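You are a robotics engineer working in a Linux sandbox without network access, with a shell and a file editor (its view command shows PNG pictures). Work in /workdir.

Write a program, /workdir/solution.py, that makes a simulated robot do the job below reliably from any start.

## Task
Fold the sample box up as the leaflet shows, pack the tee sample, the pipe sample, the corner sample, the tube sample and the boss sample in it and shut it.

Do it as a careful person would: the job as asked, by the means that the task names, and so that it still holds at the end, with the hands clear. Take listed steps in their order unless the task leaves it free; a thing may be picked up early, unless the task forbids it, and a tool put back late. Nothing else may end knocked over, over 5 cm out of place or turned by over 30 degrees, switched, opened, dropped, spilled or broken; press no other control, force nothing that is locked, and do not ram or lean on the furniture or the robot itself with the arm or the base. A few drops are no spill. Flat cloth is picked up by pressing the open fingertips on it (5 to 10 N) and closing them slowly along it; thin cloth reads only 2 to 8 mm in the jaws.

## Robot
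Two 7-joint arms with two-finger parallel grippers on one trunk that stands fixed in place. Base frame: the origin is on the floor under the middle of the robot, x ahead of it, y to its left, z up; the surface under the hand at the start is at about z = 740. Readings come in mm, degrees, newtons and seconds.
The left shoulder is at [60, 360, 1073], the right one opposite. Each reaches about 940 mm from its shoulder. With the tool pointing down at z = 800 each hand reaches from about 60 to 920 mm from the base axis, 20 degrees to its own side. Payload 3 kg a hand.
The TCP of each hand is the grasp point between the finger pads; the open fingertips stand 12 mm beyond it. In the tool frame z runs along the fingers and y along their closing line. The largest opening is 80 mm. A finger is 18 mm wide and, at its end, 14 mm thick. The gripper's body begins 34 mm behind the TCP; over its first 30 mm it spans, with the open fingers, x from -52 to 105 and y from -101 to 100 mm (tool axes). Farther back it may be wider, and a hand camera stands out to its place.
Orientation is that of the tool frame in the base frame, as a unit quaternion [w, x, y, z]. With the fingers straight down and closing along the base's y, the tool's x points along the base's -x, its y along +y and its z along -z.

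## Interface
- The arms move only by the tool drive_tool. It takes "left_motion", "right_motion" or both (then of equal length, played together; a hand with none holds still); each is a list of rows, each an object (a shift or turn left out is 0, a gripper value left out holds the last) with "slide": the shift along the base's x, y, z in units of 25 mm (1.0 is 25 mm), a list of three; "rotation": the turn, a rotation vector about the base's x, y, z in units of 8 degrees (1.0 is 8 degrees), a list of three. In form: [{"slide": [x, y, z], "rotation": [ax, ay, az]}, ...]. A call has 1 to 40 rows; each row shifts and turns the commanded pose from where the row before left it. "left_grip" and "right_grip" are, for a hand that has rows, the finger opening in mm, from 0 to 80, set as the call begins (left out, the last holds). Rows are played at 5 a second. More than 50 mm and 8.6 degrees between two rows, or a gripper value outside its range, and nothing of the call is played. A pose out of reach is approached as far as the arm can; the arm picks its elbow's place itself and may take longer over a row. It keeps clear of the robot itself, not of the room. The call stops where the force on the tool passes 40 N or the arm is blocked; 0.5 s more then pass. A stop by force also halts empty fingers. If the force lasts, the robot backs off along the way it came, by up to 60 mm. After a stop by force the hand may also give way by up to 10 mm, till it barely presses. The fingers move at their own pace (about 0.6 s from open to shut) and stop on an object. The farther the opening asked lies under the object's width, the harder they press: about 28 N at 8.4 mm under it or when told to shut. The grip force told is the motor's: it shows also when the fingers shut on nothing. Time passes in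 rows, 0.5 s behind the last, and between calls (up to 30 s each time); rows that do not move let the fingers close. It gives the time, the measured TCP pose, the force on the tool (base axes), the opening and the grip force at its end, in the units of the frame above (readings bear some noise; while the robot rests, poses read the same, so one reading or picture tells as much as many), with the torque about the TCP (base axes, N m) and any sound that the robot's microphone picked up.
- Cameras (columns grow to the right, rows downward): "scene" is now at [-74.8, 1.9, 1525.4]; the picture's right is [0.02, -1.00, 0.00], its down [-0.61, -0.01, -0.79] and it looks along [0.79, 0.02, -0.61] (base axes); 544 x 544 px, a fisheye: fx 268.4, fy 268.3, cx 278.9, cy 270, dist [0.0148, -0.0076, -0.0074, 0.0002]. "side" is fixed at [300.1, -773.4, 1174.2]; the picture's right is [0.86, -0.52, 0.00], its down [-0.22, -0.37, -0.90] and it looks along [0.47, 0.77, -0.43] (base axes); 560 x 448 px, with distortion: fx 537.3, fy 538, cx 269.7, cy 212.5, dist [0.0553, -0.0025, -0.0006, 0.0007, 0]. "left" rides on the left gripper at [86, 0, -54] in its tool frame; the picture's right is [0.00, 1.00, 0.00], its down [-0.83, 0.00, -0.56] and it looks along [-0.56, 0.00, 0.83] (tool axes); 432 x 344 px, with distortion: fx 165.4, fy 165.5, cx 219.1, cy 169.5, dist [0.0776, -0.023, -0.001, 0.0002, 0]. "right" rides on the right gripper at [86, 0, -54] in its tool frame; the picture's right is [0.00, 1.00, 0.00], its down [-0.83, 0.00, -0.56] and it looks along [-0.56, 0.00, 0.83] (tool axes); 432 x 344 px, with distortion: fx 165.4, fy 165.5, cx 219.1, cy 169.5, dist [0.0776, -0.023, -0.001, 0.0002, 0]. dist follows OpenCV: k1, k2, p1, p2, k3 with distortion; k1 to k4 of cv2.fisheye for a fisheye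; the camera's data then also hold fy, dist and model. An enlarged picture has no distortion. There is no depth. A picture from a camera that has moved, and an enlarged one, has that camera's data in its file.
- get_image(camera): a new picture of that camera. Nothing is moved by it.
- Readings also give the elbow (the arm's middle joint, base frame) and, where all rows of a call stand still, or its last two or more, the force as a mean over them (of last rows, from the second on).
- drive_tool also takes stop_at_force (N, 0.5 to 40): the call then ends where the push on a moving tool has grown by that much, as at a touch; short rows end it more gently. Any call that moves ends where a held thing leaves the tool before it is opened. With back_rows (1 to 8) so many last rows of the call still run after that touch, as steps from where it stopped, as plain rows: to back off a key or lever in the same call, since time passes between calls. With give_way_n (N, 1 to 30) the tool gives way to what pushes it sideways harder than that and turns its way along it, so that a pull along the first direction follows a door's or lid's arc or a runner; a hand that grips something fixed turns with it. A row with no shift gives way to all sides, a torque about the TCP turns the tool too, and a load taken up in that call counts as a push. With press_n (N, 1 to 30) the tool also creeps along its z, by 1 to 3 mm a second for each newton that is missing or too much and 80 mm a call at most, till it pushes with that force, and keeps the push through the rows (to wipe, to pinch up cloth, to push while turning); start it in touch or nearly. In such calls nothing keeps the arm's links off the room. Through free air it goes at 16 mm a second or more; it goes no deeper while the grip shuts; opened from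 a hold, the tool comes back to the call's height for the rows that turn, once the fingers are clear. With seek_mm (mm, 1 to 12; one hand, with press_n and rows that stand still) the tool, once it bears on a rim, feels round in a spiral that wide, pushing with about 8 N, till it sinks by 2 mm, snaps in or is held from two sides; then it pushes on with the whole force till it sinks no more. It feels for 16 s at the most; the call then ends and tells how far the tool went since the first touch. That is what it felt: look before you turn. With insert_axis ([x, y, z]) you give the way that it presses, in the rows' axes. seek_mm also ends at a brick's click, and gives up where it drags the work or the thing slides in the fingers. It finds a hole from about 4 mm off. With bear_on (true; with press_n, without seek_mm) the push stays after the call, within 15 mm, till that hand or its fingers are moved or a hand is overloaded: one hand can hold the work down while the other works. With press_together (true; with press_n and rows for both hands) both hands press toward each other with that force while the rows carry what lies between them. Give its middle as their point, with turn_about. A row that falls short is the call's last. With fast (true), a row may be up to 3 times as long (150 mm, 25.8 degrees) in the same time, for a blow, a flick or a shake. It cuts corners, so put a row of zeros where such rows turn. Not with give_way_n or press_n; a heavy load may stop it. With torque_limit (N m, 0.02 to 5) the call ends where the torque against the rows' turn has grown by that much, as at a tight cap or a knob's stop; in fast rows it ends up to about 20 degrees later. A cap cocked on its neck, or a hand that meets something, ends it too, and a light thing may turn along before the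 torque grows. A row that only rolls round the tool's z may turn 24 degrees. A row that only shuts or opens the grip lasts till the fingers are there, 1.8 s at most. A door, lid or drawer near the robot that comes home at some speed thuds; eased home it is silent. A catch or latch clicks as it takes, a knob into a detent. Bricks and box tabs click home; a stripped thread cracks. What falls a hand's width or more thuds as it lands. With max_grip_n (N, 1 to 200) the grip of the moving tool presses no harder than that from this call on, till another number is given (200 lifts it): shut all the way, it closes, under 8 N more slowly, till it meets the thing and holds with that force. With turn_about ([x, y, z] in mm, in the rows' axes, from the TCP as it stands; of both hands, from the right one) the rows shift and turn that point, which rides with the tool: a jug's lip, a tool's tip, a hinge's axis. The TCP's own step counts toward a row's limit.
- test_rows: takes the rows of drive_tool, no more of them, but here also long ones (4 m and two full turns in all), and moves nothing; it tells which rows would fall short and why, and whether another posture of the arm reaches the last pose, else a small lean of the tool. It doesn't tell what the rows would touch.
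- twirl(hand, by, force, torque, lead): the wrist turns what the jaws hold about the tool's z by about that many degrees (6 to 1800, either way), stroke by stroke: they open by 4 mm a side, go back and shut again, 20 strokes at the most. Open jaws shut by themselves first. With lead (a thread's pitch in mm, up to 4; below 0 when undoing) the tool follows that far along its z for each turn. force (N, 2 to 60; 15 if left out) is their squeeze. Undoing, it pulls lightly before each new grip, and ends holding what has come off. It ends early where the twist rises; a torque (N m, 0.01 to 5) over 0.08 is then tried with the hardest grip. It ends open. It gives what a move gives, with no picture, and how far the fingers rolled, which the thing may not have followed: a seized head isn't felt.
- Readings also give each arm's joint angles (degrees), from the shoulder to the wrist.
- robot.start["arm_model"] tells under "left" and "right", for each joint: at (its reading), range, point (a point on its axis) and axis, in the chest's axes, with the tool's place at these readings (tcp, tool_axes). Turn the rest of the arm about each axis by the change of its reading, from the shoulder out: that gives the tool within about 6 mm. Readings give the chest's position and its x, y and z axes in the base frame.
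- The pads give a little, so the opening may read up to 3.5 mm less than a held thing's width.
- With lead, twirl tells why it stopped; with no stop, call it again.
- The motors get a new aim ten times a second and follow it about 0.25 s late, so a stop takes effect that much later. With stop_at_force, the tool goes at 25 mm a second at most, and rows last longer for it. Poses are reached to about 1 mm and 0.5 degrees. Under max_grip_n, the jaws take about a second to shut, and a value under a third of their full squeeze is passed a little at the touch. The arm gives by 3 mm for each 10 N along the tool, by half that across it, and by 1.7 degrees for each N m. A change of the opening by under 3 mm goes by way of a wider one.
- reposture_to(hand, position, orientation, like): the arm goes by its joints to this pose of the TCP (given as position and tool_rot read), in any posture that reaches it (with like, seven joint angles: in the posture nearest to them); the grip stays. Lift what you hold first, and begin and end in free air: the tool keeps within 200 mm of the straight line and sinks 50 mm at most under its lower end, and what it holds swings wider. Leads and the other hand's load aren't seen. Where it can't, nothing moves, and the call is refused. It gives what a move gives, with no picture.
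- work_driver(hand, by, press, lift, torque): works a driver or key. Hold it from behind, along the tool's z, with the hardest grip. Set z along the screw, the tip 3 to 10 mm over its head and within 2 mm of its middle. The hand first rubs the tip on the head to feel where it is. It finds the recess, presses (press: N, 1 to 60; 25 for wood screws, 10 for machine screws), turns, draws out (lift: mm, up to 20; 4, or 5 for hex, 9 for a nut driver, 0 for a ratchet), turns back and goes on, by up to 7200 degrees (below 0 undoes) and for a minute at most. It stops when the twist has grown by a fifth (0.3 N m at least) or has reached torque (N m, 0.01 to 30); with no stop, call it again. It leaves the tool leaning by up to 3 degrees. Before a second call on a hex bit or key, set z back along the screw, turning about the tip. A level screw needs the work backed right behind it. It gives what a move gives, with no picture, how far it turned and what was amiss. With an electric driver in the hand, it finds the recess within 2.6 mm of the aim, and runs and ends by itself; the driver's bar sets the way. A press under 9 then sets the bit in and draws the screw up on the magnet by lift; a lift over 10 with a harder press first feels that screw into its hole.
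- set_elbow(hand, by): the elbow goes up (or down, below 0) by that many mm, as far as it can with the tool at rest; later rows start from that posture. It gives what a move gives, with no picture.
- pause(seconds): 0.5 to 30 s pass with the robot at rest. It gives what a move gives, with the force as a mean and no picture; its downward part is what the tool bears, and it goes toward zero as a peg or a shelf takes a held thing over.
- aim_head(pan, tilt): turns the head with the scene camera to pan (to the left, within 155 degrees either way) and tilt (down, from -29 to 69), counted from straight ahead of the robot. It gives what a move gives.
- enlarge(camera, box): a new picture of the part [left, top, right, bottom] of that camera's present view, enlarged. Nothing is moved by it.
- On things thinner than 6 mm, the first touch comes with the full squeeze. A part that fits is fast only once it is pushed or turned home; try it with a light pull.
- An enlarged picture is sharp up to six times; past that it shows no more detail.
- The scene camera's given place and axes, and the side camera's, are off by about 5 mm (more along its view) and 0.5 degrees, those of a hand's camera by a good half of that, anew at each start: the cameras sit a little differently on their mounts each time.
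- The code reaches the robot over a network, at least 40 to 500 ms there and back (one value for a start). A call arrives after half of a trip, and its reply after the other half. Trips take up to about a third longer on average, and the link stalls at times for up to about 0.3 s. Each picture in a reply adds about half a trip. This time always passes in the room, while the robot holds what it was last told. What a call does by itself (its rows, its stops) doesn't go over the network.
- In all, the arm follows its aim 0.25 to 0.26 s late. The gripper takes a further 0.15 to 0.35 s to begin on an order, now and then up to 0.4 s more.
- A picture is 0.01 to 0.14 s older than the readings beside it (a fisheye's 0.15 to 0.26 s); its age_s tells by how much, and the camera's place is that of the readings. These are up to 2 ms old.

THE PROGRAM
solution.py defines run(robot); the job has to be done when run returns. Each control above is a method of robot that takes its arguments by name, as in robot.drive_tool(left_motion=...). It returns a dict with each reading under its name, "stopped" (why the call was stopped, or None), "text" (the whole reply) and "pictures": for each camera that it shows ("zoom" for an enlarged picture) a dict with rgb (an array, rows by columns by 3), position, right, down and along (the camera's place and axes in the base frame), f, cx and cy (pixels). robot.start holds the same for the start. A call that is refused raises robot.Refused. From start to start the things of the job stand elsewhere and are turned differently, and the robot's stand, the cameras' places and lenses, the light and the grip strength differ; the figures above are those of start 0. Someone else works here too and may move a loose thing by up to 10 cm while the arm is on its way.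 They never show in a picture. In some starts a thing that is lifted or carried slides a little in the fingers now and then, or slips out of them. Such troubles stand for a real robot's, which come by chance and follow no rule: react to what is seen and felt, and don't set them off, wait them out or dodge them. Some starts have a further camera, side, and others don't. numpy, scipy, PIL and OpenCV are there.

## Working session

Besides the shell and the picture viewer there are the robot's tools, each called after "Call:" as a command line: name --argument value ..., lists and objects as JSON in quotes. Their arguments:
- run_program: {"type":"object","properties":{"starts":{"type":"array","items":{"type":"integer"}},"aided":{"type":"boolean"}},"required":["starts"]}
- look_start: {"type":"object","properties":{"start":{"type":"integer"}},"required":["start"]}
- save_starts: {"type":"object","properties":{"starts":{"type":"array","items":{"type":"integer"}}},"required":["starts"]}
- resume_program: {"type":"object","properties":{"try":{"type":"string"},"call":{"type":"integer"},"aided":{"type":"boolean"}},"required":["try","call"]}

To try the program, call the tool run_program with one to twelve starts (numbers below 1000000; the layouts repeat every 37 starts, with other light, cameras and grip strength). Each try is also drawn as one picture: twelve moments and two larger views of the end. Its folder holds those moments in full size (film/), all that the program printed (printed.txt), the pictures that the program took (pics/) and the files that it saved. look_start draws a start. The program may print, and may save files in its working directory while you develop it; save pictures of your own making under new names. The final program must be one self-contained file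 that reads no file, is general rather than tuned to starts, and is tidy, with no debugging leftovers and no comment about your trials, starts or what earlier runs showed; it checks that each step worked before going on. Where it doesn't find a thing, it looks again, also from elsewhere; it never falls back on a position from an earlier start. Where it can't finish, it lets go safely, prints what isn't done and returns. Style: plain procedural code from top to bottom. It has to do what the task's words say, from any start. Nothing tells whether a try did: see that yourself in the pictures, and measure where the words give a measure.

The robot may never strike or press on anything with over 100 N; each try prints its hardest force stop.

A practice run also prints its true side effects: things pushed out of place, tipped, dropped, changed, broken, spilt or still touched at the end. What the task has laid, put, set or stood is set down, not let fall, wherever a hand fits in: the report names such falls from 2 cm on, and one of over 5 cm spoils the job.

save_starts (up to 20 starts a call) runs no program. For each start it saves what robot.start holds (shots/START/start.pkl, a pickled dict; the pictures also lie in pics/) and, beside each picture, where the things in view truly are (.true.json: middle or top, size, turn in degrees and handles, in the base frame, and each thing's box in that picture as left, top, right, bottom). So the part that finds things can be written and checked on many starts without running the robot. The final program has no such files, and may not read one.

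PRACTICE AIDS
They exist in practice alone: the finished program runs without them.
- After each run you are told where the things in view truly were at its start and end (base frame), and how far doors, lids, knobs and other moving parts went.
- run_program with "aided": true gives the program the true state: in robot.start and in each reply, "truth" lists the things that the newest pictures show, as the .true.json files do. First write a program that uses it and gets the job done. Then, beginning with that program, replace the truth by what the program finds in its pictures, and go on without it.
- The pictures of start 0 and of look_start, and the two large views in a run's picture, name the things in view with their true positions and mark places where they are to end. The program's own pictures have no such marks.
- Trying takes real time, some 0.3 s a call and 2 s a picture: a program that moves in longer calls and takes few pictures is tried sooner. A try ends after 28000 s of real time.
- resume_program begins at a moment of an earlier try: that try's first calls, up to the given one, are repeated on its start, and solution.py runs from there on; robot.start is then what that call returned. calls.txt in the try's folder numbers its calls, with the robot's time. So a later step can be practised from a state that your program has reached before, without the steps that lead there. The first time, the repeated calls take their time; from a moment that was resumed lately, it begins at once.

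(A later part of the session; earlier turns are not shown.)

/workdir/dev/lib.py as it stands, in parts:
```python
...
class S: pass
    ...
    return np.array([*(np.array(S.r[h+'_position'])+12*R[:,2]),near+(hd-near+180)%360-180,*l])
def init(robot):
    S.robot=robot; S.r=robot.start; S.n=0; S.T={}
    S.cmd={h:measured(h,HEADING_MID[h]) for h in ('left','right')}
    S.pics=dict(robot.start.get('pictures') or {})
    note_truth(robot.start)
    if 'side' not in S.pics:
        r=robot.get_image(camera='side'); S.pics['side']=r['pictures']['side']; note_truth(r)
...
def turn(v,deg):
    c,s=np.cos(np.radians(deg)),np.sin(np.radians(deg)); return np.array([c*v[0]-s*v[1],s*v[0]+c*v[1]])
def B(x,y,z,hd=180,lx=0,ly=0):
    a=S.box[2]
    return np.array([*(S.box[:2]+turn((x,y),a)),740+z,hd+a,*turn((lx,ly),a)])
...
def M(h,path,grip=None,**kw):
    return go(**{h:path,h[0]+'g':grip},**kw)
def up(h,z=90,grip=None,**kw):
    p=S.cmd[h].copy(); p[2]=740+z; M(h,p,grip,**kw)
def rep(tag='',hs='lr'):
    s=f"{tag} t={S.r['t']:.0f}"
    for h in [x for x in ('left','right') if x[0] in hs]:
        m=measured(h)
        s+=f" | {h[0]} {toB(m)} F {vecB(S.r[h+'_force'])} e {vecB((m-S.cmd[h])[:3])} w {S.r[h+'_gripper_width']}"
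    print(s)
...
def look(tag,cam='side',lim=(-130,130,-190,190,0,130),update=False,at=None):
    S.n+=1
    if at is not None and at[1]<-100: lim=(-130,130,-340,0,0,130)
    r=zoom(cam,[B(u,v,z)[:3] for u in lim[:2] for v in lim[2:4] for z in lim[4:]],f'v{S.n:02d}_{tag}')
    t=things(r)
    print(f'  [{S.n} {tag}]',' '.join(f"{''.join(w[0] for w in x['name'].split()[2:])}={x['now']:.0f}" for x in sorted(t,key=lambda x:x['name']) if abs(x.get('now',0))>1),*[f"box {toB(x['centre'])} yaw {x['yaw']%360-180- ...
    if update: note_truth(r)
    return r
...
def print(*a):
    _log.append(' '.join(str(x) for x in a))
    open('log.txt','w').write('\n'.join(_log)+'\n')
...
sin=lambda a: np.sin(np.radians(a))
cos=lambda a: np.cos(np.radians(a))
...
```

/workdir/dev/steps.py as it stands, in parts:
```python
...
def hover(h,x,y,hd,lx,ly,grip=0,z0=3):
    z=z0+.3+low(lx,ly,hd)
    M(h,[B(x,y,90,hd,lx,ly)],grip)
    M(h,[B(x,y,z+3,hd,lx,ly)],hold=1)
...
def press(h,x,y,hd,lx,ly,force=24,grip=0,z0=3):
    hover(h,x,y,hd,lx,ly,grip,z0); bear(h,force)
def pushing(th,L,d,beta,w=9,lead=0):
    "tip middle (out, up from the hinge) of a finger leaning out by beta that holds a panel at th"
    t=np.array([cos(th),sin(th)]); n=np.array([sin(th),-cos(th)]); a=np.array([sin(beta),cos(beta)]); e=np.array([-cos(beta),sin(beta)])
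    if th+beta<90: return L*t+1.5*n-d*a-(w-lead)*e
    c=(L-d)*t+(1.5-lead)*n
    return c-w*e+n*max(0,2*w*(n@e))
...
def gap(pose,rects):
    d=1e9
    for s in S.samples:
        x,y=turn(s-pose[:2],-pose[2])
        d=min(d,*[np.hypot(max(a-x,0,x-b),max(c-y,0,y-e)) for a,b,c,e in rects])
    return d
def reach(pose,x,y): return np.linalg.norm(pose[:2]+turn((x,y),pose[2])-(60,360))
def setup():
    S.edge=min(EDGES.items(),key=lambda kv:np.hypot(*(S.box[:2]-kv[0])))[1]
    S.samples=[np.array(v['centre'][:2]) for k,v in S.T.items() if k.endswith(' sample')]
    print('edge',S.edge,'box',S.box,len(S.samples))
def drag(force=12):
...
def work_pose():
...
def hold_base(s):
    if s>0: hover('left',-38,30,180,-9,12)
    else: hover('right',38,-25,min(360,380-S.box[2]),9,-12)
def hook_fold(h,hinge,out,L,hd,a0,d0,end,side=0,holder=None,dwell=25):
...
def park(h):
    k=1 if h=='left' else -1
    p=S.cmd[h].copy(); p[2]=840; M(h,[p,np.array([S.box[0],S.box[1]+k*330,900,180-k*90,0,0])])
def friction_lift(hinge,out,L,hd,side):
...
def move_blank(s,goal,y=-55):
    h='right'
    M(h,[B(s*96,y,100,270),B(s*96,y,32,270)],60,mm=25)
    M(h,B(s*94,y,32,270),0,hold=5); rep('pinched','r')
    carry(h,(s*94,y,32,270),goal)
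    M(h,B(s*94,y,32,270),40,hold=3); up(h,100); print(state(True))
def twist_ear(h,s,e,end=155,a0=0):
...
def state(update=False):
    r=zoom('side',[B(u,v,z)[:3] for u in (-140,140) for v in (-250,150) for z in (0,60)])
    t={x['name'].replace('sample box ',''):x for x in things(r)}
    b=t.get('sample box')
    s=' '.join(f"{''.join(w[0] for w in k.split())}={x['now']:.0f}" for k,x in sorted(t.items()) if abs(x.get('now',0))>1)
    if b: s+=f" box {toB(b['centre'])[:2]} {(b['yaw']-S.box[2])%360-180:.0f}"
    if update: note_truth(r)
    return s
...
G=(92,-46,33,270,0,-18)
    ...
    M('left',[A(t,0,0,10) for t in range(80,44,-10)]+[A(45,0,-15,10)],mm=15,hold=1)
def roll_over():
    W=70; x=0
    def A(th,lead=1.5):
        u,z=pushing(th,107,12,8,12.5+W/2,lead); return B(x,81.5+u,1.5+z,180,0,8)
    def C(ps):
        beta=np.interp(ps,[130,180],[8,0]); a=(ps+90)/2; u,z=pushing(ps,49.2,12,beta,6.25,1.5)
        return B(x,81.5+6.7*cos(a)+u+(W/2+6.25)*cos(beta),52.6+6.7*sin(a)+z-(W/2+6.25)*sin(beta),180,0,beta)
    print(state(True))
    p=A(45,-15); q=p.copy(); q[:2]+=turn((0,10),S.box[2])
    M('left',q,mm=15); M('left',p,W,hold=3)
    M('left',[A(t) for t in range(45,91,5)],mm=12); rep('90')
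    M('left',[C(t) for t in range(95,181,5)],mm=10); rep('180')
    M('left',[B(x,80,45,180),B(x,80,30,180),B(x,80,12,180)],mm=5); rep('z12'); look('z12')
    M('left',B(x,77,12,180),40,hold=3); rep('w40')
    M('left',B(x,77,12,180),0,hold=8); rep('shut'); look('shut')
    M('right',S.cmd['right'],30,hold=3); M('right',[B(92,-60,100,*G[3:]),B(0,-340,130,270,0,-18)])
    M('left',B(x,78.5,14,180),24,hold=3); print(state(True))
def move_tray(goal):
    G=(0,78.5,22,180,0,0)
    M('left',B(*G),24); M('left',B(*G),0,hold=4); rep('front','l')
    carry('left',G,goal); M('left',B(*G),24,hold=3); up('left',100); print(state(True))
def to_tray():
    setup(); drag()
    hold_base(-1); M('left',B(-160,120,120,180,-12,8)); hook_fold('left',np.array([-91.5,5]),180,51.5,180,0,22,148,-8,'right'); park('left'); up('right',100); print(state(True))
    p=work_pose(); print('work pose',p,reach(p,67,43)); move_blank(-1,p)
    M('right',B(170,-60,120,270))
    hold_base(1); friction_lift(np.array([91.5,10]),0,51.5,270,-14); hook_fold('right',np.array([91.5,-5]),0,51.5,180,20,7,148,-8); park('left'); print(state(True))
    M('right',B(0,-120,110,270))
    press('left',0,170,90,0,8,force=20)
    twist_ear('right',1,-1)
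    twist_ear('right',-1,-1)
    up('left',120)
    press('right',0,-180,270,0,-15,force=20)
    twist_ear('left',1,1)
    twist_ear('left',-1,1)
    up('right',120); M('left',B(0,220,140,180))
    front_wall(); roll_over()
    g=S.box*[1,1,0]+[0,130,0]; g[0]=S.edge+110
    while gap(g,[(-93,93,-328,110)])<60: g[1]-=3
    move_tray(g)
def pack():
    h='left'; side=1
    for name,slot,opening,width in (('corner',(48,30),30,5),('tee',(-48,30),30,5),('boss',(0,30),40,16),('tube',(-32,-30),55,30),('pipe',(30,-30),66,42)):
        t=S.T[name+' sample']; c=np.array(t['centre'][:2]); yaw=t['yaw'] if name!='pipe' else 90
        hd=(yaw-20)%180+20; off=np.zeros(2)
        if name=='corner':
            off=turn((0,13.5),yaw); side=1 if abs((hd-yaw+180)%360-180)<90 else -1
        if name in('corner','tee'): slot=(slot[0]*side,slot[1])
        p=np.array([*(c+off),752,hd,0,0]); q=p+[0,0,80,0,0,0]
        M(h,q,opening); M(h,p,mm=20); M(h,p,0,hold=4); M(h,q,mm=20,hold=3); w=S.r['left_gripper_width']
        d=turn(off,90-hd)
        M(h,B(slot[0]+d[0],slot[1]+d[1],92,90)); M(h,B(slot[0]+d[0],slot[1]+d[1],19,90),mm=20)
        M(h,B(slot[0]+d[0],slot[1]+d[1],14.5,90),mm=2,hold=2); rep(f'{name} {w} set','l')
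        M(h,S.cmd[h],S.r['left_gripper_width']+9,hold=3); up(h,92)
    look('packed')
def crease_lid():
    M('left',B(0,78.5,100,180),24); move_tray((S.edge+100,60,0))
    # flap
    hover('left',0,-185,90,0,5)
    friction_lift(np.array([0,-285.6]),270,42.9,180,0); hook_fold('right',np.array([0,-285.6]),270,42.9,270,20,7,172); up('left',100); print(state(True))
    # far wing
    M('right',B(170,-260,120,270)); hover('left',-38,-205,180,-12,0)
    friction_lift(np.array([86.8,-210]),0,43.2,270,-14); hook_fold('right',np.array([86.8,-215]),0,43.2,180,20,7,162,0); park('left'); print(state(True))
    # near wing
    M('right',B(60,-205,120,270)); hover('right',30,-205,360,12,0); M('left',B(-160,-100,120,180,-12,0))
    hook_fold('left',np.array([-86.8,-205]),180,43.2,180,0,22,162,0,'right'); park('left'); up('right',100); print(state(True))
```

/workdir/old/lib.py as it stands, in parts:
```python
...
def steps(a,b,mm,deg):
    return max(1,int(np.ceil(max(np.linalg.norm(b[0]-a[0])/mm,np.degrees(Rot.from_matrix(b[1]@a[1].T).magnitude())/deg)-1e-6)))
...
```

```bash
cd /workdir && for s in 10 29 5; do echo == $s; cut -c1-190 runs/035_start$s/log.txt | sed -n '/^under/,$p' | head -24; done; python3 - <<'EOF'
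from PIL import Image
import glob
fs=[f for s in (10,29,5) for f in sorted(glob.glob(f'/workdir/runs/035_start{s}/v*')) if 'z12' in f or 'shut' in f]
o=Image.new('RGB',(1560,840))
for i,f in enumerate(fs): o.paste(Image.open(f).resize((520,420)),(520*(i//2),420*(i%2)))
o.save('/workdir/pics/s.png')
EOF
```

```text
== 10
under t=288 | l [ 50.2 179.4  67.2] F [0.2 2.3 0.4] e [0.2 0.5 0.1] w 0.0 | r [ 92.  -51.2  37.9] F [ 1.1 -2.9  1.9] e [ 0.   1.1 -0.8] w 2.5
  [4 under] bw=10 fw=14 iw=7 lbe=90 lfe=91 ls=90 rbe=90 rfe=91 wt=8 box [ 0. -2. 16.] yaw 0 tilt 10
down t=291 | l [ 50.8 165.6  61.8] F [ 0.1  1.6 -0.1] e [0.8 1.1 0. ] w 0.0 | r [ 92.6 -44.5  31.8] F [-0.7 -3.5  9.8] e [0.6 1.5 2.8] w 2.5
90 t=298 | l [10.9 94.4 93.8] F [-0.7  0.3 -0.8] e [0.9 1.1 0.6] w 0.0 | r [ 92.4 -44.3  31.8] F [-2.  -3.7 13.1] e [0.4 1.7 2.8] w 2.6
  [5 90] fw=86 iw=4 lbe=90 lfe=91 ls=90 rbe=90 rfe=91 wt=5 box [ 0. -1.  1.] yaw 1 tilt 0
fw=46 iw=1 lbe=90 lfe=91 ls=90 rbe=90 rfe=91 wt=1 box [0. 0.] 0
90 t=309 | l [  0.5 128.1  89.7] F [0.3 1.7 0.6] e [ 0.5 -0.4 -0.2] w 69.4 | r [ 92.4 -43.7  31.6] F [-0.9 -1.7 10.7] e [0.4 2.3 2.6] w 2.7
180 t=313 | l [ 1.5 86.3 59.1] F [0.3 0.1 4.5] e [ 1.5 -0.8  1.8] w 69.7 | r [ 92.6 -43.9  31.6] F [-1.2 -1.4 12.6] e [0.6 2.1 2.6] w 2.7
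z12 t=316 | l [ 0.9 77.5 13. ] F [-0.3 -1.6  1.2] e [ 0.9 -2.5  1. ] w 70.0 | r [ 92.5 -43.5  31.6] F [-1.7 -0.5 10.7] e [0.5 2.5 2.6] w 2.7
  [6 z12] fw=90 iw=42 lbe=90 lfe=92 ls=90 rfe=92 rs=90 wt=97 box [1. 1. 1.] yaw 0 tilt 0
w40 t=318 | l [ 1.  75.  10.5] F [ 1.  -5.4 -1.8] e [ 1.  -2.  -1.5] w 40.7 | r [ 92.2 -41.4  31.5] F [ 0.   5.7 10.5] e [0.2 4.6 2.5] w 2.8
shut t=321 | l [ 0.5 78.1 10.4] F [-3.7  5.   2.8] e [ 0.5  1.1 -1.6] w 9.0 | r [ 94.  -45.   31.3] F [ 2.2 -3.   7.1] e [2.  1.  2.3] w 2.8
  [7 shut] fw=90 iw=109 lbe=90 lfe=90 ls=91 rfe=90 rs=88 wt=71 box [3. 0. 1.] yaw 0 tilt 0
fw=88 iw=93 lfe=90 ls=88 rbe=90 rfe=90 rs=88 wt=68 box [4. 7.] 0
front t=333 | l [ 0.6 78.  21.8] F [ 0.1 -0.5 -1.6] e [ 0.6 -0.5 -0.2] w 8.9
moved t=337 | l [ 0.7 78.6 23. ] F [-0.5  0.  -0.5] e [0.7 0.1 1. ] w 8.9
fw=88 iw=84 lbe=90 lfe=89 ls=88 rbe=90 rfe=89 rs=88 wt=67 box [ 3. 14.] 0
corner 3.7 set t=358 | l [34.5 30.3 15.1] F [ 0.5 -0.5  0. ] e [0.  0.3 0.6] w 3.7
tee 4.8 set t=379 | l [-46.4  28.8  15.6] F [-0.6  0.7  0.2] e [ 1.6 -1.2  1.1] w 4.8
boss 17.5 set t=402 | l [ 1.9 28.8 16. ] F [-1.  -0.7  0.8] e [ 1.9 -1.2  1.5] w 17.5
tube 29.7 set t=422 | l [-29.7 -29.9  15.8] F [ 0.2 -0.6 -0.5] e [2.3 0.1 1.3] w 29.7
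pipe 41.3 set t=443 | l [ 32.5 -30.8  16.3] F [ 0.2 -0.3  1.5] e [ 2.5 -0.8  1.8] w 41.3
  [8 packed] fw=51 iw=60 lbe=90 lfe=88 ls=84 rbe=90 rs=81 wt=51 box [12.  1.  1.] yaw -10 tilt 0
  stopped: stopped in row 3 (left hand): the force on the tool passed its limit at 40 N (the readings
== 29
under t=278 | l [ 50.4 178.4  66.8] F [0.5 2.7 0.8] e [ 0.4 -0.6 -0.2] w 0.1 | r [ 93.7 -51.8  38.6] F [ 0.4 -2.8  1.3] e [ 1.7  0.4 -0.1] w 2.8
  [4 under] bw=9 fw=14 iw=7 lbe=91 lfe=91 ls=90 rbe=91 rfe=91 wt=8 box [ 2. -5. 15.] yaw 0 tilt 9
down t=280 | l [ 49.6 164.8  61.9] F [ 0.2  2.9 -0.6] e [-0.4  0.3  0.1] w 0.1 | r [ 93.4 -44.9  32.4] F [-2.1 -2.6  9.3] e [1.4 1.1 3.4] w 2.8
90 t=287 | l [10.3 91.  92.8] F [ 1.   1.5 -0.2] e [ 0.3 -2.3 -0.4] w 0.1 | r [ 93.3 -44.8  32.4] F [-1.1 -0.8  9.1] e [1.3 1.2 3.4] w 2.8
  [5 90] fw=87 iw=4 lbe=91 lfe=91 ls=90 rbe=91 rfe=91 wt=5 box [ 1. -3.  1.] yaw 1 tilt 0
fw=47 iw=1 lbe=91 lfe=91 ls=90 rbe=91 rfe=91 wt=1 box [ 1. -3.] 1
90 t=299 | l [  0.2 126.3  88.5] F [-0.3  1.1 -1. ] e [ 0.2 -2.3 -1.4] w 69.8 | r [ 91.7 -43.2  32.3] F [-1.  -1.2  8.8] e [1.5 1.4 3.3] w 2.8
180 t=303 | l [ 0.3 84.7 59.9] F [-1.2  3.7  4. ] e [ 0.3 -2.3  2.6] w 69.6 | r [ 91.9 -43.7  32.3] F [ 0.  -3.7  7.8] e [1.7 0.9 3.3] w 2.8
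z12 t=306 | l [ 0.1 77.2 12.1] F [-0.  -1.8  1.5] e [ 0.1 -2.8  0.1] w 70.4 | r [ 91.9 -42.7  32.4] F [-0.2  1.   8.1] e [1.7 1.9 3.4] w 2.8
  [6 z12] fw=87 iw=48 lbe=91 lfe=90 ls=90 rfe=89 rs=89 wt=87 box [1. 2. 1.] yaw -1 tilt 0
w40 t=308 | l [-0.1 72.3 11.7] F [ 2.3 -7.2  0.4] e [-0.1 -4.7 -0.3] w 42.0 | r [ 90.4 -39.1  32.2] F [-3.2  6.5  9. ] e [0.2 5.5 3.2] w 2.7
shut t=312 | l [-0.9 77.4 10.6] F [-3.5  5.9  0.3] e [-0.9  0.4 -1.4] w 9.1 | r [ 93.8 -44.9  32.2] F [ 3.9 -4.5  6.7] e [ 3.5 -0.4  3.2] w 2.8
  [7 shut] fw=90 iw=109 lbe=91 lfe=90 ls=92 rfe=90 rs=88 wt=71 box [ 3.  -1.1  2. ] yaw -1 tilt 0
fw=88 iw=94 lfe=90 ls=88 rbe=90 rfe=90 rs=88 wt=66 box [5.1 4.9] 0
front t=324 | l [-1.1 76.6 21. ] F [-0.8 -0.2 -1. ] e [-1.1 -1.9 -1. ] w 10.3
moved t=327 | l [ 0.3 76.5 22.2] F [-0.2 -0.6  0.4] e [ 0.3 -2.   0.2] w 9.2
fw=88 iw=89 lbe=90 lfe=89 ls=88 rbe=90 rfe=89 rs=88 wt=63 box [ 5. 13.] 0
corner 3.8 set t=349 | l [-34.5  28.4  15.8] F [ 0.7 -0.2  3.5] e [-0.  -1.6  1.3] w 3.7
  stopped: stopped in row 10 (left hand): the held thing left the tool; the commanded pose is now the
ABORT stopped
  [8 abort] fw=51 iw=59 lbe=90 lfe=88 ls=84 wt=43 box [25. 15.  1.] yaw -2 tilt 0
== 5
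under t=263 | l [ 49.  177.4  66.8] F [ 0.7  1.5 -1. ] e [-1.  -1.5 -0.3] w 0.0 | r [ 92.2 -53.2  38.4] F [-0.7 -3.2  2.3] e [ 0.2 -0.9 -0.3] w 2.6
  [4 under] bw=9 fw=14 iw=8 lbe=90 lfe=90 ls=90 rbe=90 rfe=91 wt=8 box [ 1. -3. 16.] yaw 0 tilt 10
down t=265 | l [ 49.5 162.8  61. ] F [ 1.5  2.7 -0.3] e [-0.5 -1.7 -0.8] w 0.0 | r [ 92.7 -46.4  32.1] F [-1.5 -4.3  9.5] e [ 0.7 -0.4  3.1] w 2.6
90 t=272 | l [ 9.6 91.3 92.8] F [ 1.6  1.  -1. ] e [-0.4 -2.  -0.4] w 0.0 | r [ 92.5 -45.9  32.3] F [-1.2 -3.   8.8] e [0.5 0.1 3.3] w 2.6
  [5 90] fw=88 iw=4 lbe=90 lfe=90 ls=90 rbe=90 rfe=91 wt=5 box [ 0. -1.  1.] yaw 1 tilt 0
fw=47 iw=1 lbe=90 lfe=90 ls=90 rbe=90 rfe=91 wt=1 box [ 1. -1.] 0
90 t=282 | l [ -0.5 126.2  89.1] F [ 0.3  1.2 -1. ] e [-0.5 -2.3 -0.8] w 69.6 | r [ 91.6 -44.5  32.2] F [-1.7 -1.7  9.1] e [0.6 0.5 3.2] w 2.6
180 t=286 | l [ 0.5 84.2 59.6] F [-1.2  4.7  4. ] e [ 0.5 -2.9  2.3] w 69.4 | r [ 91.6 -44.8  32.2] F [-0.6 -3.1  7.5] e [0.6 0.2 3.2] w 2.6
z12 t=289 | l [-0.3 75.7 12.6] F [-0.2 -2.9  0.2] e [-0.3 -4.3  0.6] w 70.6 | r [ 91.7 -44.   32. ] F [-0.3  0.   9.8] e [0.7 1.  3. ] w 2.6
  [6 z12] fw=87 iw=47 lbe=90 lfe=89 ls=90 rfe=89 rs=89 wt=86 box [0. 1. 1.] yaw 0 tilt 0
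w40 t=291 | l [-0.4 71.9 10.3] F [ 1.3 -5.8  0.3] e [-0.4 -5.1 -1.7] w 42.7 | r [ 90.8 -40.2  32.3] F [-2.8  7.8 10. ] e [-0.2  4.8  3.3] w 2.7
shut t=294 | l [-1.  72.  10.1] F [ 1.3 -7.1  0.3] e [-1.  -5.  -1.9] w 41.1 | r [ 90.7 -40.3  32.3] F [-3.2  8.   9.8] e [-0.3  4.7  3.3] w 2.7
  [7 shut] fw=86 iw=59 lbe=90 lfe=89 ls=90 rfe=89 rs=89 wt=80 box [0. 8. 3.] yaw -2 tilt 1
fw=87 iw=67 lfe=90 ls=90 rbe=90 rfe=89 rs=89 wt=78 box [1. 8.] -1
front t=305 | l [-0.2 76.  21.1] F [ 0.2  0.1 -0.5] e [-0.2 -2.5 -0.9] w 37.7
moved t=309 | l [-0.3 76.4 21.2] F [0.  0.1 0.5] e [-0.3 -2.1 -0.8] w 37.3
fw=87 iw=69 lfe=90 ls=90 rbe=90 rfe=89 rs=89 wt=77 box [2. 8.] -1
  stopped: stopped in row 1 (left hand): the force on the tool passed its limit at 40 N (the readings
ABORT stopped
  [8 abort] fw=87 iw=68 lbe=88 lfe=89 ls=90 rbe=90 rfe=89 rs=89 wt=78 box [144.9 235.6  32. ] yaw -143 tilt 8
```

View /workdir/pics/s.png

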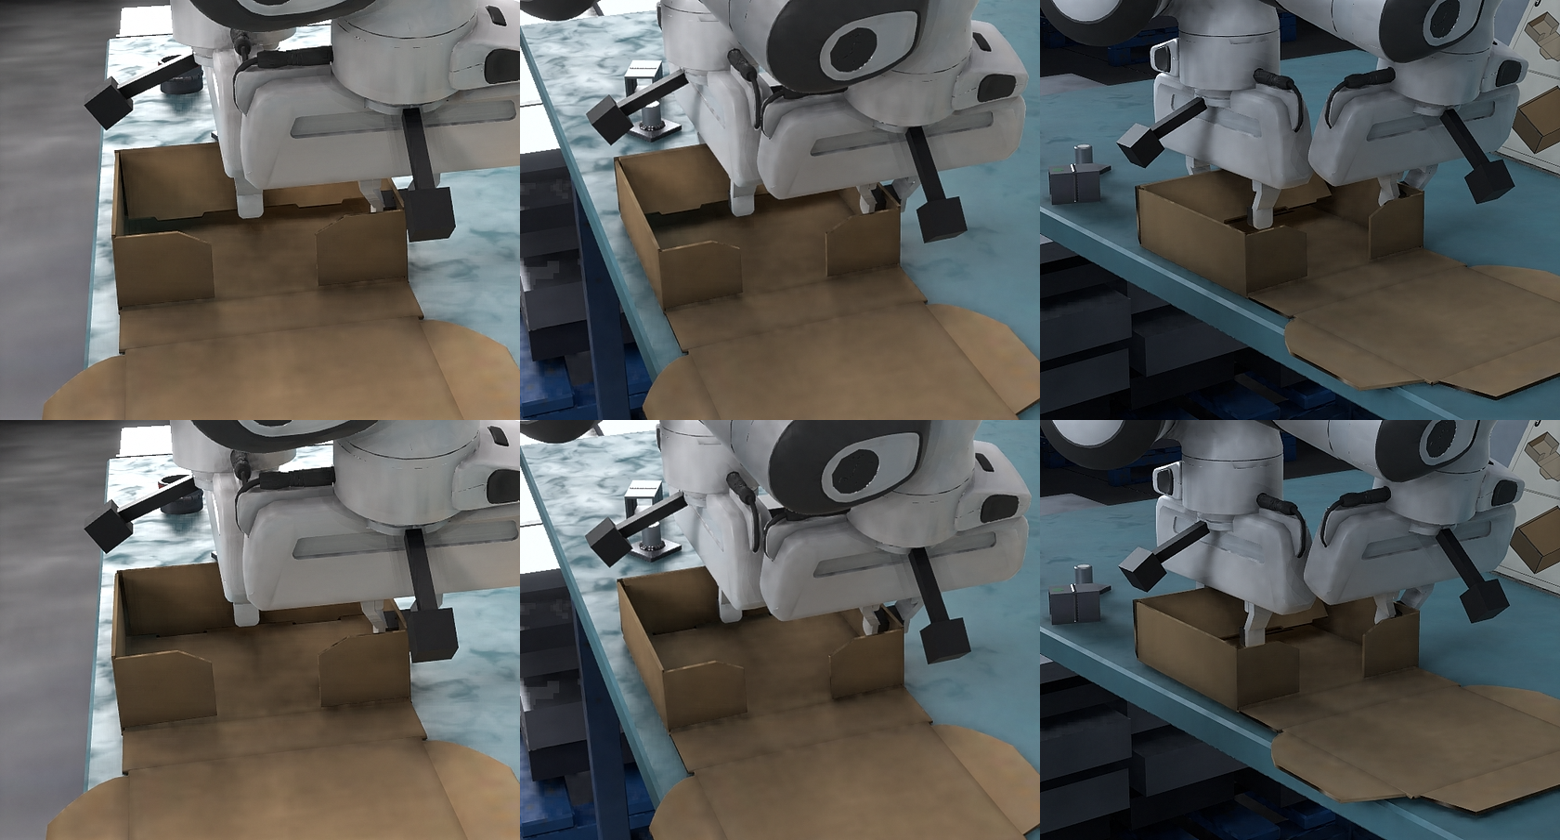

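```bash
cd /workdir && python3 - <<'EOF'
s=open('dev/steps.py').read()
a=s.index('def roll_over'); b=s.index('def move_tray')
s=s[:a]+'''def roll_over():
    W=52; x=0
    def A(th,lead=1.5):
        u,z=pushing(th,107,12,8,12.5+W/2,lead); return B(x,81.5+u,1.5+z,180,0,8)
    def C(ps):
        beta=np.interp(ps,[130,180],[8,0]); a=(ps+90)/2; u,z=pushing(ps,49.2,12,beta,6.25,1.5)
        return B(x,81.5+6.7*cos(a)+u+(W/2+6.25)*cos(beta),52.6+6.7*sin(a)+z-(W/2+6.25)*sin(beta),180,0,beta)
    def D(a):
        r=np.interp(a,[0,60],[36,40]); return B(x,75-r*cos(a)-1.5*sin(a)+W/2,53.5-r*sin(a),180)
    print(state(True))
    p=A(45,-15); q=p.copy(); q[:2]+=turn((0,10),S.box[2])
    M('left',q,mm=15); M('left',p,W,hold=3)
    M('left',[A(t) for t in range(45,91,5)],mm=12); rep('90')
    M('left',[C(t) for t in range(95,176,5)],mm=10); rep('180')
    M('left',[D(a) for a in range(5,61,5)],mm=5,hold=1); rep('arc'); look('arc')
    M('left',[B(x,78,15,180)]*2,0,mm=1.5,hold=3); rep('shut'); look('shut')
    M('left',B(x,78,4,180),mm=1.5,hold=3); rep('home'); look('home')
    M('left',B(x,78,16,180),24,mm=4,hold=3); print(state(True))
    M('right',S.cmd['right'],30,hold=3); M('right',[B(92,-60,100,*G[3:]),B(0,-340,130,270,0,-18)]); print(state(True))
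'''+s[b:]
a=s.index('def to_tray'); b=s.index('def pack')
s=s[:a]+'''def sides():
    setup(); drag()
    hold_base(-1); M('left',B(-160,120,120,180,-12,8)); hook_fold('left',np.array([-91.5,5]),180,51.5,180,0,22,148,-8,'right'); park('left'); up('right',100); print(state(True))
    p=work_pose(); print('work pose',p,reach(p,67,43)); move_blank(-1,p)
    M('right',B(170,-60,120,270))
    hold_base(1); friction_lift(np.array([91.5,10]),0,51.5,270,-14); hook_fold('right',np.array([91.5,-5]),0,51.5,180,20,7,148,-8); park('left'); print(state(True))
def ears():
    M('right',B(0,-120,110,270))
    press('left',0,170,90,0,8,force=20)
    twist_ear('right',1,-1)
    twist_ear('right',-1,-1)
    up('left',120)
    press('right',0,-180,270,0,-15,force=20)
    twist_ear('left',1,1)
    twist_ear('left',-1,1)
    up('right',120); M('left',B(0,220,140,180))
def shift():
    g=S.box*[1,1,0]+[0,130,0]; g[0]=S.edge+110
    while gap(g,[(-93,93,-328,110)])<60: g[1]-=3
    move_tray(g)
'''+s[b:]
a=s.index('def crease_lid')
s=s[:a]+'''def to_middle():
    M('left',B(0,78.5,100,180),24); move_tray((S.edge+100,60,0))
def flap():
    hover('left',0,-185,90,0,5)
    friction_lift(np.array([0,-285.6]),270,42.9,180,0); hook_fold('right',np.array([0,-285.6]),270,42.9,270,20,7,172); up('left',100); print(state(True))
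def far_wing():
    M('right',B(170,-260,120,270)); hover('left',-38,-205,180,-12,0)
    friction_lift(np.array([86.8,-210]),0,43.2,270,-14); hook_fold('right',np.array([86.8,-215]),0,43.2,180,20,7,162,0); park('left'); print(state(True))
def near_wing():
    M('right',B(60,-205,120,270)); hover('right',30,-205,360,12,0); M('left',B(-160,-100,120,180,-12,0))
    hook_fold('left',np.array([-86.8,-205]),180,43.2,180,0,22,162,0,'right'); park('left'); up('right',100); print(state(True))
'''
open('dev/steps.py','w').write(s)
s=open('dev/lib.py').read()
s=s.replace("def init(robot):\n    S.robot=robot;","""class Counted:
    def __init__(s,r): s.r=r; s.start=r.start; s.Refused=r.Refused
    def __getattr__(s,k):
        def f(**kw):
            S.calls+=1; return getattr(s.r,k)(**kw)
        return f
def stages(*fs):
    names=[f.__name__ for f in fs]; i=0
    if RESUME:
        i=names.index(RESUME['stage']); S.calls+=RESUME['calls']; S.box=np.array(RESUME['box']); S.edge=RESUME['edge']; S.cmd={h:np.array(v) for h,v in RESUME['cmd'].items()}
        S.T=RESUME['T']; S.samples=[np.array(v['centre'][:2]) for k,v in S.T.items()]
    for f in fs[i:]:
        print('##',f.__name__,S.calls)
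        pickle.dump(dict(stage=f.__name__,calls=S.calls,box=S.box.tolist(),edge=getattr(S,'edge',0),cmd={h:v.tolist() for h,v in S.cmd.items()},T={k:v for k,v in S.T.items() if k.endswith(' sample')}),open(f'at_{f.__name__}.pkl','wb'))
        f()
def init(robot):
    S.calls=0; robot=Counted(robot)
    S.robot=robot;""")
open('dev/lib.py','w').write(s)
EOF
cat > mk.sh <<'EOF'
#!/bin/bash
# mk.sh eN [rundir stage]
cd /workdir; cat dev/lib.py dev/steps.py dev/$1.py > solution.py
if [ -n "$2" ]; then python3 -c "
import pickle,sys
d=pickle.load(open('$2/at_$3.pkl','rb')); open('solution.py','a').write('RESUME='+repr(d)+'\n'); print('resume at call',d['calls'])"; else echo 'RESUME=None' >> solution.py; fi
EOF
cat > dev/e11.py <<'EOF'
def end(): look('end',lim=(-130,130,-340,100,0,130))
def main():
    stages(sides,ears,front_wall,roll_over,shift,pack,to_middle,flap,far_wing,near_wing,end)
EOF
./mk.sh e11; python3 -m py_compile solution.py
```

```text
(no output)
```

Call:
run_program --starts '[10,5]' --aided true

```text
start 10: the program ran to its end; ended at 611 s after 233 calls; force stops 0; side effects: none; picture: runs/036_start10/film.png
truly, at the start (base frame, mm): sample box middle [580.0, -180.0, 741.0], turned -178.0 degrees; tee sample middle [473.0, 99.0, 755.0], turned 21.0 degrees; sample box inside top [580.0, -182.0, 743.0], turned -178.0 degrees; pipe sample middle [426.0, 270.0, 755.0], turned 73.0 degrees; corner sample middle [703.0, 52.0, 755.0], turned 73.0 degrees; tube sample middle [616.0, 116.0, 755.0], turned -82.0 degrees; boss sample middle [539.0, 154.0, 754.0], turned 12.0 degrees; sample box right side middle [463.0, -185.0, 741.0], turned to 0.0 degrees (shut 90.0, open 0.0); sample box right back ear middle [468.0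, -292.0, 741.0], turned to 0.0 degrees (shut 90.0, open 0.0); sample box right front ear middle [458.0, -78.0, 741.0], turned to -0.0 degrees (shut 90.0, open 0.0); sample box back wall middle [584.0, -288.0, 741.0], turned to -0.0 degrees (shut 90.0, open 0.0); sample box front wall middle [575.0, -73.0, 741.0], turned to -0.0 degrees (shut 90.0, open 0.0); sample box wall top middle [574.0, -44.0, 741.0], turned to -0.0 degrees (shut 90.0, open 0.0); sample box inner wall middle [573.0, -16.0, 741.0], turned to -0.0 degrees (shut 90.0, open 0.0); sample box left side middle [697.0, -175.0, 741.0], turned to 0.0 degrees (shut 90.0, open 0.0); sample box right lid wing middle [482.0, -397.0, 741.0], turned to 0.0 degrees (shut 90.0, open 0.0)
truly, at the end (base frame, mm): sample box middle [454.0, 59.0, 741.0], turned -179.0 degrees; tee sample middle [405.0, 89.0, 758.0], turned 91.0 degrees; sample box inside top [454.0, 58.0, 743.0], turned -179.0 degrees; pipe sample middle [484.0, 30.0, 758.0], turned 73.0 degrees; corner sample middle [500.0, 90.0, 758.0], turned 91.0 degrees; tube sample middle [421.0, 28.0, 758.0], turned -89.0 degrees; boss sample middle [453.0, 86.0, 757.0], turned -90.0 degrees; sample box left lid wing middle [544.0, -152.0, 761.0], turned to 87.3 degrees (shut 90.0, open 0.0); sample box lid middle [456.0, -150.0, 741.0], turned to -0.0 degrees (shut 90.0, open 0.0); sample box lid flap middle [457.0, -222.0, 762.0], turned to 101.9 degrees (shut 90.0, open 0.0); sample box right lid wing middle [371.0, -154.0, 761.0], turned to 94.2 degrees (shut 90.0, open 0.0); sample box back wall middle [455.0, -48.0, 741.0], turned to 0.0 degrees (shut 90.0, open 0.0); sample box left back ear middle [517.0, -18.0, 767.0], turned to 90.3 degrees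 (shut 90.0, open 0.0); sample box right back ear middle [391.0, -20.0, 768.0], turned to 90.0 degrees (shut 90.0, open 0.0); sample box left side middle [545.0, 61.0, 767.0], turned to 90.7 degrees (shut 90.0, open 0.0); sample box right side middle [362.0, 58.0, 767.0], turned to 88.7 degrees (shut 90.0, open 0.0)
truly, parts that move: sample box right side turns from 90 (shut) to 0 (open) degrees: 0 at the start, 0 to 141.4 on the way, 88.7 at the end; sample box right back ear turns from 90 (shut) to 0 (open) degrees: 0 at the start, -14.1 to 154.4 on the way, 90 at the end; sample box right front ear turns from 90 (shut) to 0 (open) degrees: -0 at the start, -14.1 to 155.7 on the way, 89.6 at the end; sample box back wall turns from 90 (shut) to 0 (open) degrees: -0 at the start, -1.8 to 9.6 on the way, 0 at the end; sample box front wall turns from 90 (shut) to 0 (open) degrees: -0 at the start, -0.1 to 91.1 on the way, 89.5 at the end; sample box wall top turns from 90 (shut) to 0 (open) degrees: -0 at the start, -0.2 to 88.3 on the way, 79.6 at the end; sample box inner wall turns from 90 (shut) to 0 (open) degrees: -0 at the start, -0 to 110.1 on the way, 99.5 at the end; sample box left side turns from 90 (shut) to 0 (open) degrees: 0 at the start, 0 to 144.4 on the way, 90.7 at the end

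start 5: the program ran to its end; ended at 419 s after 172 calls; force stops 2, the hardest at 40 N; side effects: sample box inner is still touched; picture: runs/036_start5/film.png
truly, at the start (base frame, mm): sample box middle [588.0, -163.0, 741.0], turned 149.0 degrees; tee sample middle [467.0, 293.0, 755.0], turned 113.0 degrees; sample box inside top [588.0, -164.0, 743.0], turned 149.0 degrees; pipe sample middle [635.0, 157.0, 755.0], turned -98.0 degrees; corner sample middle [689.0, 85.0, 755.0], turned -143.0 degrees; tube sample middle [441.0, 49.0, 755.0], turned -23.0 degrees; boss sample middle [493.0, 128.0, 754.0], turned -62.0 degrees; sample box back wall middle [533.0, -255.0, 741.0], turned to -0.0 degrees (shut 90.0, open 0.0); sample box left back ear middle [634.0, -314.0, 741.0], turned to 0.0 degrees (shut 90.0, open 0.0); sample box left side middle [689.0, -223.0, 741.0], turned to 0.0 degrees (shut 90.0, open 0.0); sample box right back ear middle [433.0, -194.0, 741.0], turned to 0.0 degrees (shut 90.0, open 0.0); sample box lid middle [481.0, -342.0, 741.0], turned to 0.0 degrees (shut 90.0, open 0.0); sample box right side middle [488.0, -102.0, 741.0], turned to 0.0 degrees (shut 90.0, open 0.0); sample box left lid wing middle [570.0, -400.0, 741.0], turned to 0.0 degrees (shut 90.0, open 0.0); sample box front wall middle [644.0, -71.0, 741.0], turned to -0.0 degrees (shut 90.0, open 0.0); sample box right lid wing middle [388.0, -290.0, 741.0], turned to 0.0 degrees (shut 90.0, open 0.0)
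truly, at the end (base frame, mm): sample box middle [517.0, -104.0, 741.0], turned 172.0 degrees; tee sample middle [561.0, -76.0, 758.0], turned 90.0 degrees; sample box inside top [517.0, -106.0, 743.0], turned 172.0 degrees; pipe sample middle [542.0, -140.0, 758.0], turned -98.0 degrees; corner sample middle [465.0, -73.0, 758.0], turned -88.0 degrees; tube sample middle [480.0, -140.0, 758.0], turned -90.0 degrees; boss sample middle [513.0, -82.0, 757.0], turned -90.0 degrees; sample box inner wall middle [529.0, -14.0, 790.0], turned to 65.9 degrees (shut 90.0, open 0.0); sample box wall top middle [532.0, 11.0, 782.0], turned to 55.5 degrees (shut 90.0, open 0.0); sample box front wall middle [530.0, -6.0, 760.0], turned to 46.7 degrees (shut 90.0, open 0.0); sample box right front ear middle [464.0, -20.0, 768.0], turned to 94.0 degrees (shut 90.0, open 0.0); sample box left front ear middle [590.0, -36.0, 768.0], turned to 93.6 degrees (shut 90.0, open 0.0); sample box right side middle [425.0, -92.0, 767.0], turned to 88.0 degrees (shut 90.0, open 0.0); sample box left side middle [609.0, -116.0, 767.0], turned to 88.1 degrees (shut 90.0, open 0.0); sample box right back ear middle [444.0, -173.0, 768.0], turned to 89.9 degrees (shut 90.0, open 0.0); sample box left back ear middle [570.0, -190.0, 768.0], turned to 89.8 degrees (shut 90.0, open 0.0)
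truly, parts that move: sample box back wall turns from 90 (shut) to 0 (open) degrees: -0 at the start, -1.1 to 9.1 on the way, 0 at the end; sample box left back ear turns from 90 (shut) to 0 (open) degrees: 0 at the start, -17.7 to 155.1 on the way, 89.8 at the end; sample box left side turns from 90 (shut) to 0 (open) degrees: 0 at the start, 0 to 142.6 on the way, 88.1 at the end; sample box right back ear turns from 90 (shut) to 0 (open) degrees: 0 at the start, -20.3 to 155 on the way, 89.9 at the end; sample box lid turns from 90 (shut) to 0 (open) degrees: 0 at the start, -0.1 to 1 on the way, -0 at the end; sample box right side turns from 90 (shut) to 0 (open) degrees: 0 at the start, 0 to 143.5 on the way, 88 at the end; sample box left lid wing turns from 90 (shut) to 0 (open) degrees: 0 at the start, 0 to 0.2 on the way, 0.2 at the end; sample box front wall turns from 90 (shut) to 0 (open) degrees: -0 at the start, -0.1 to 91 on the way, 46.7 at the end
```

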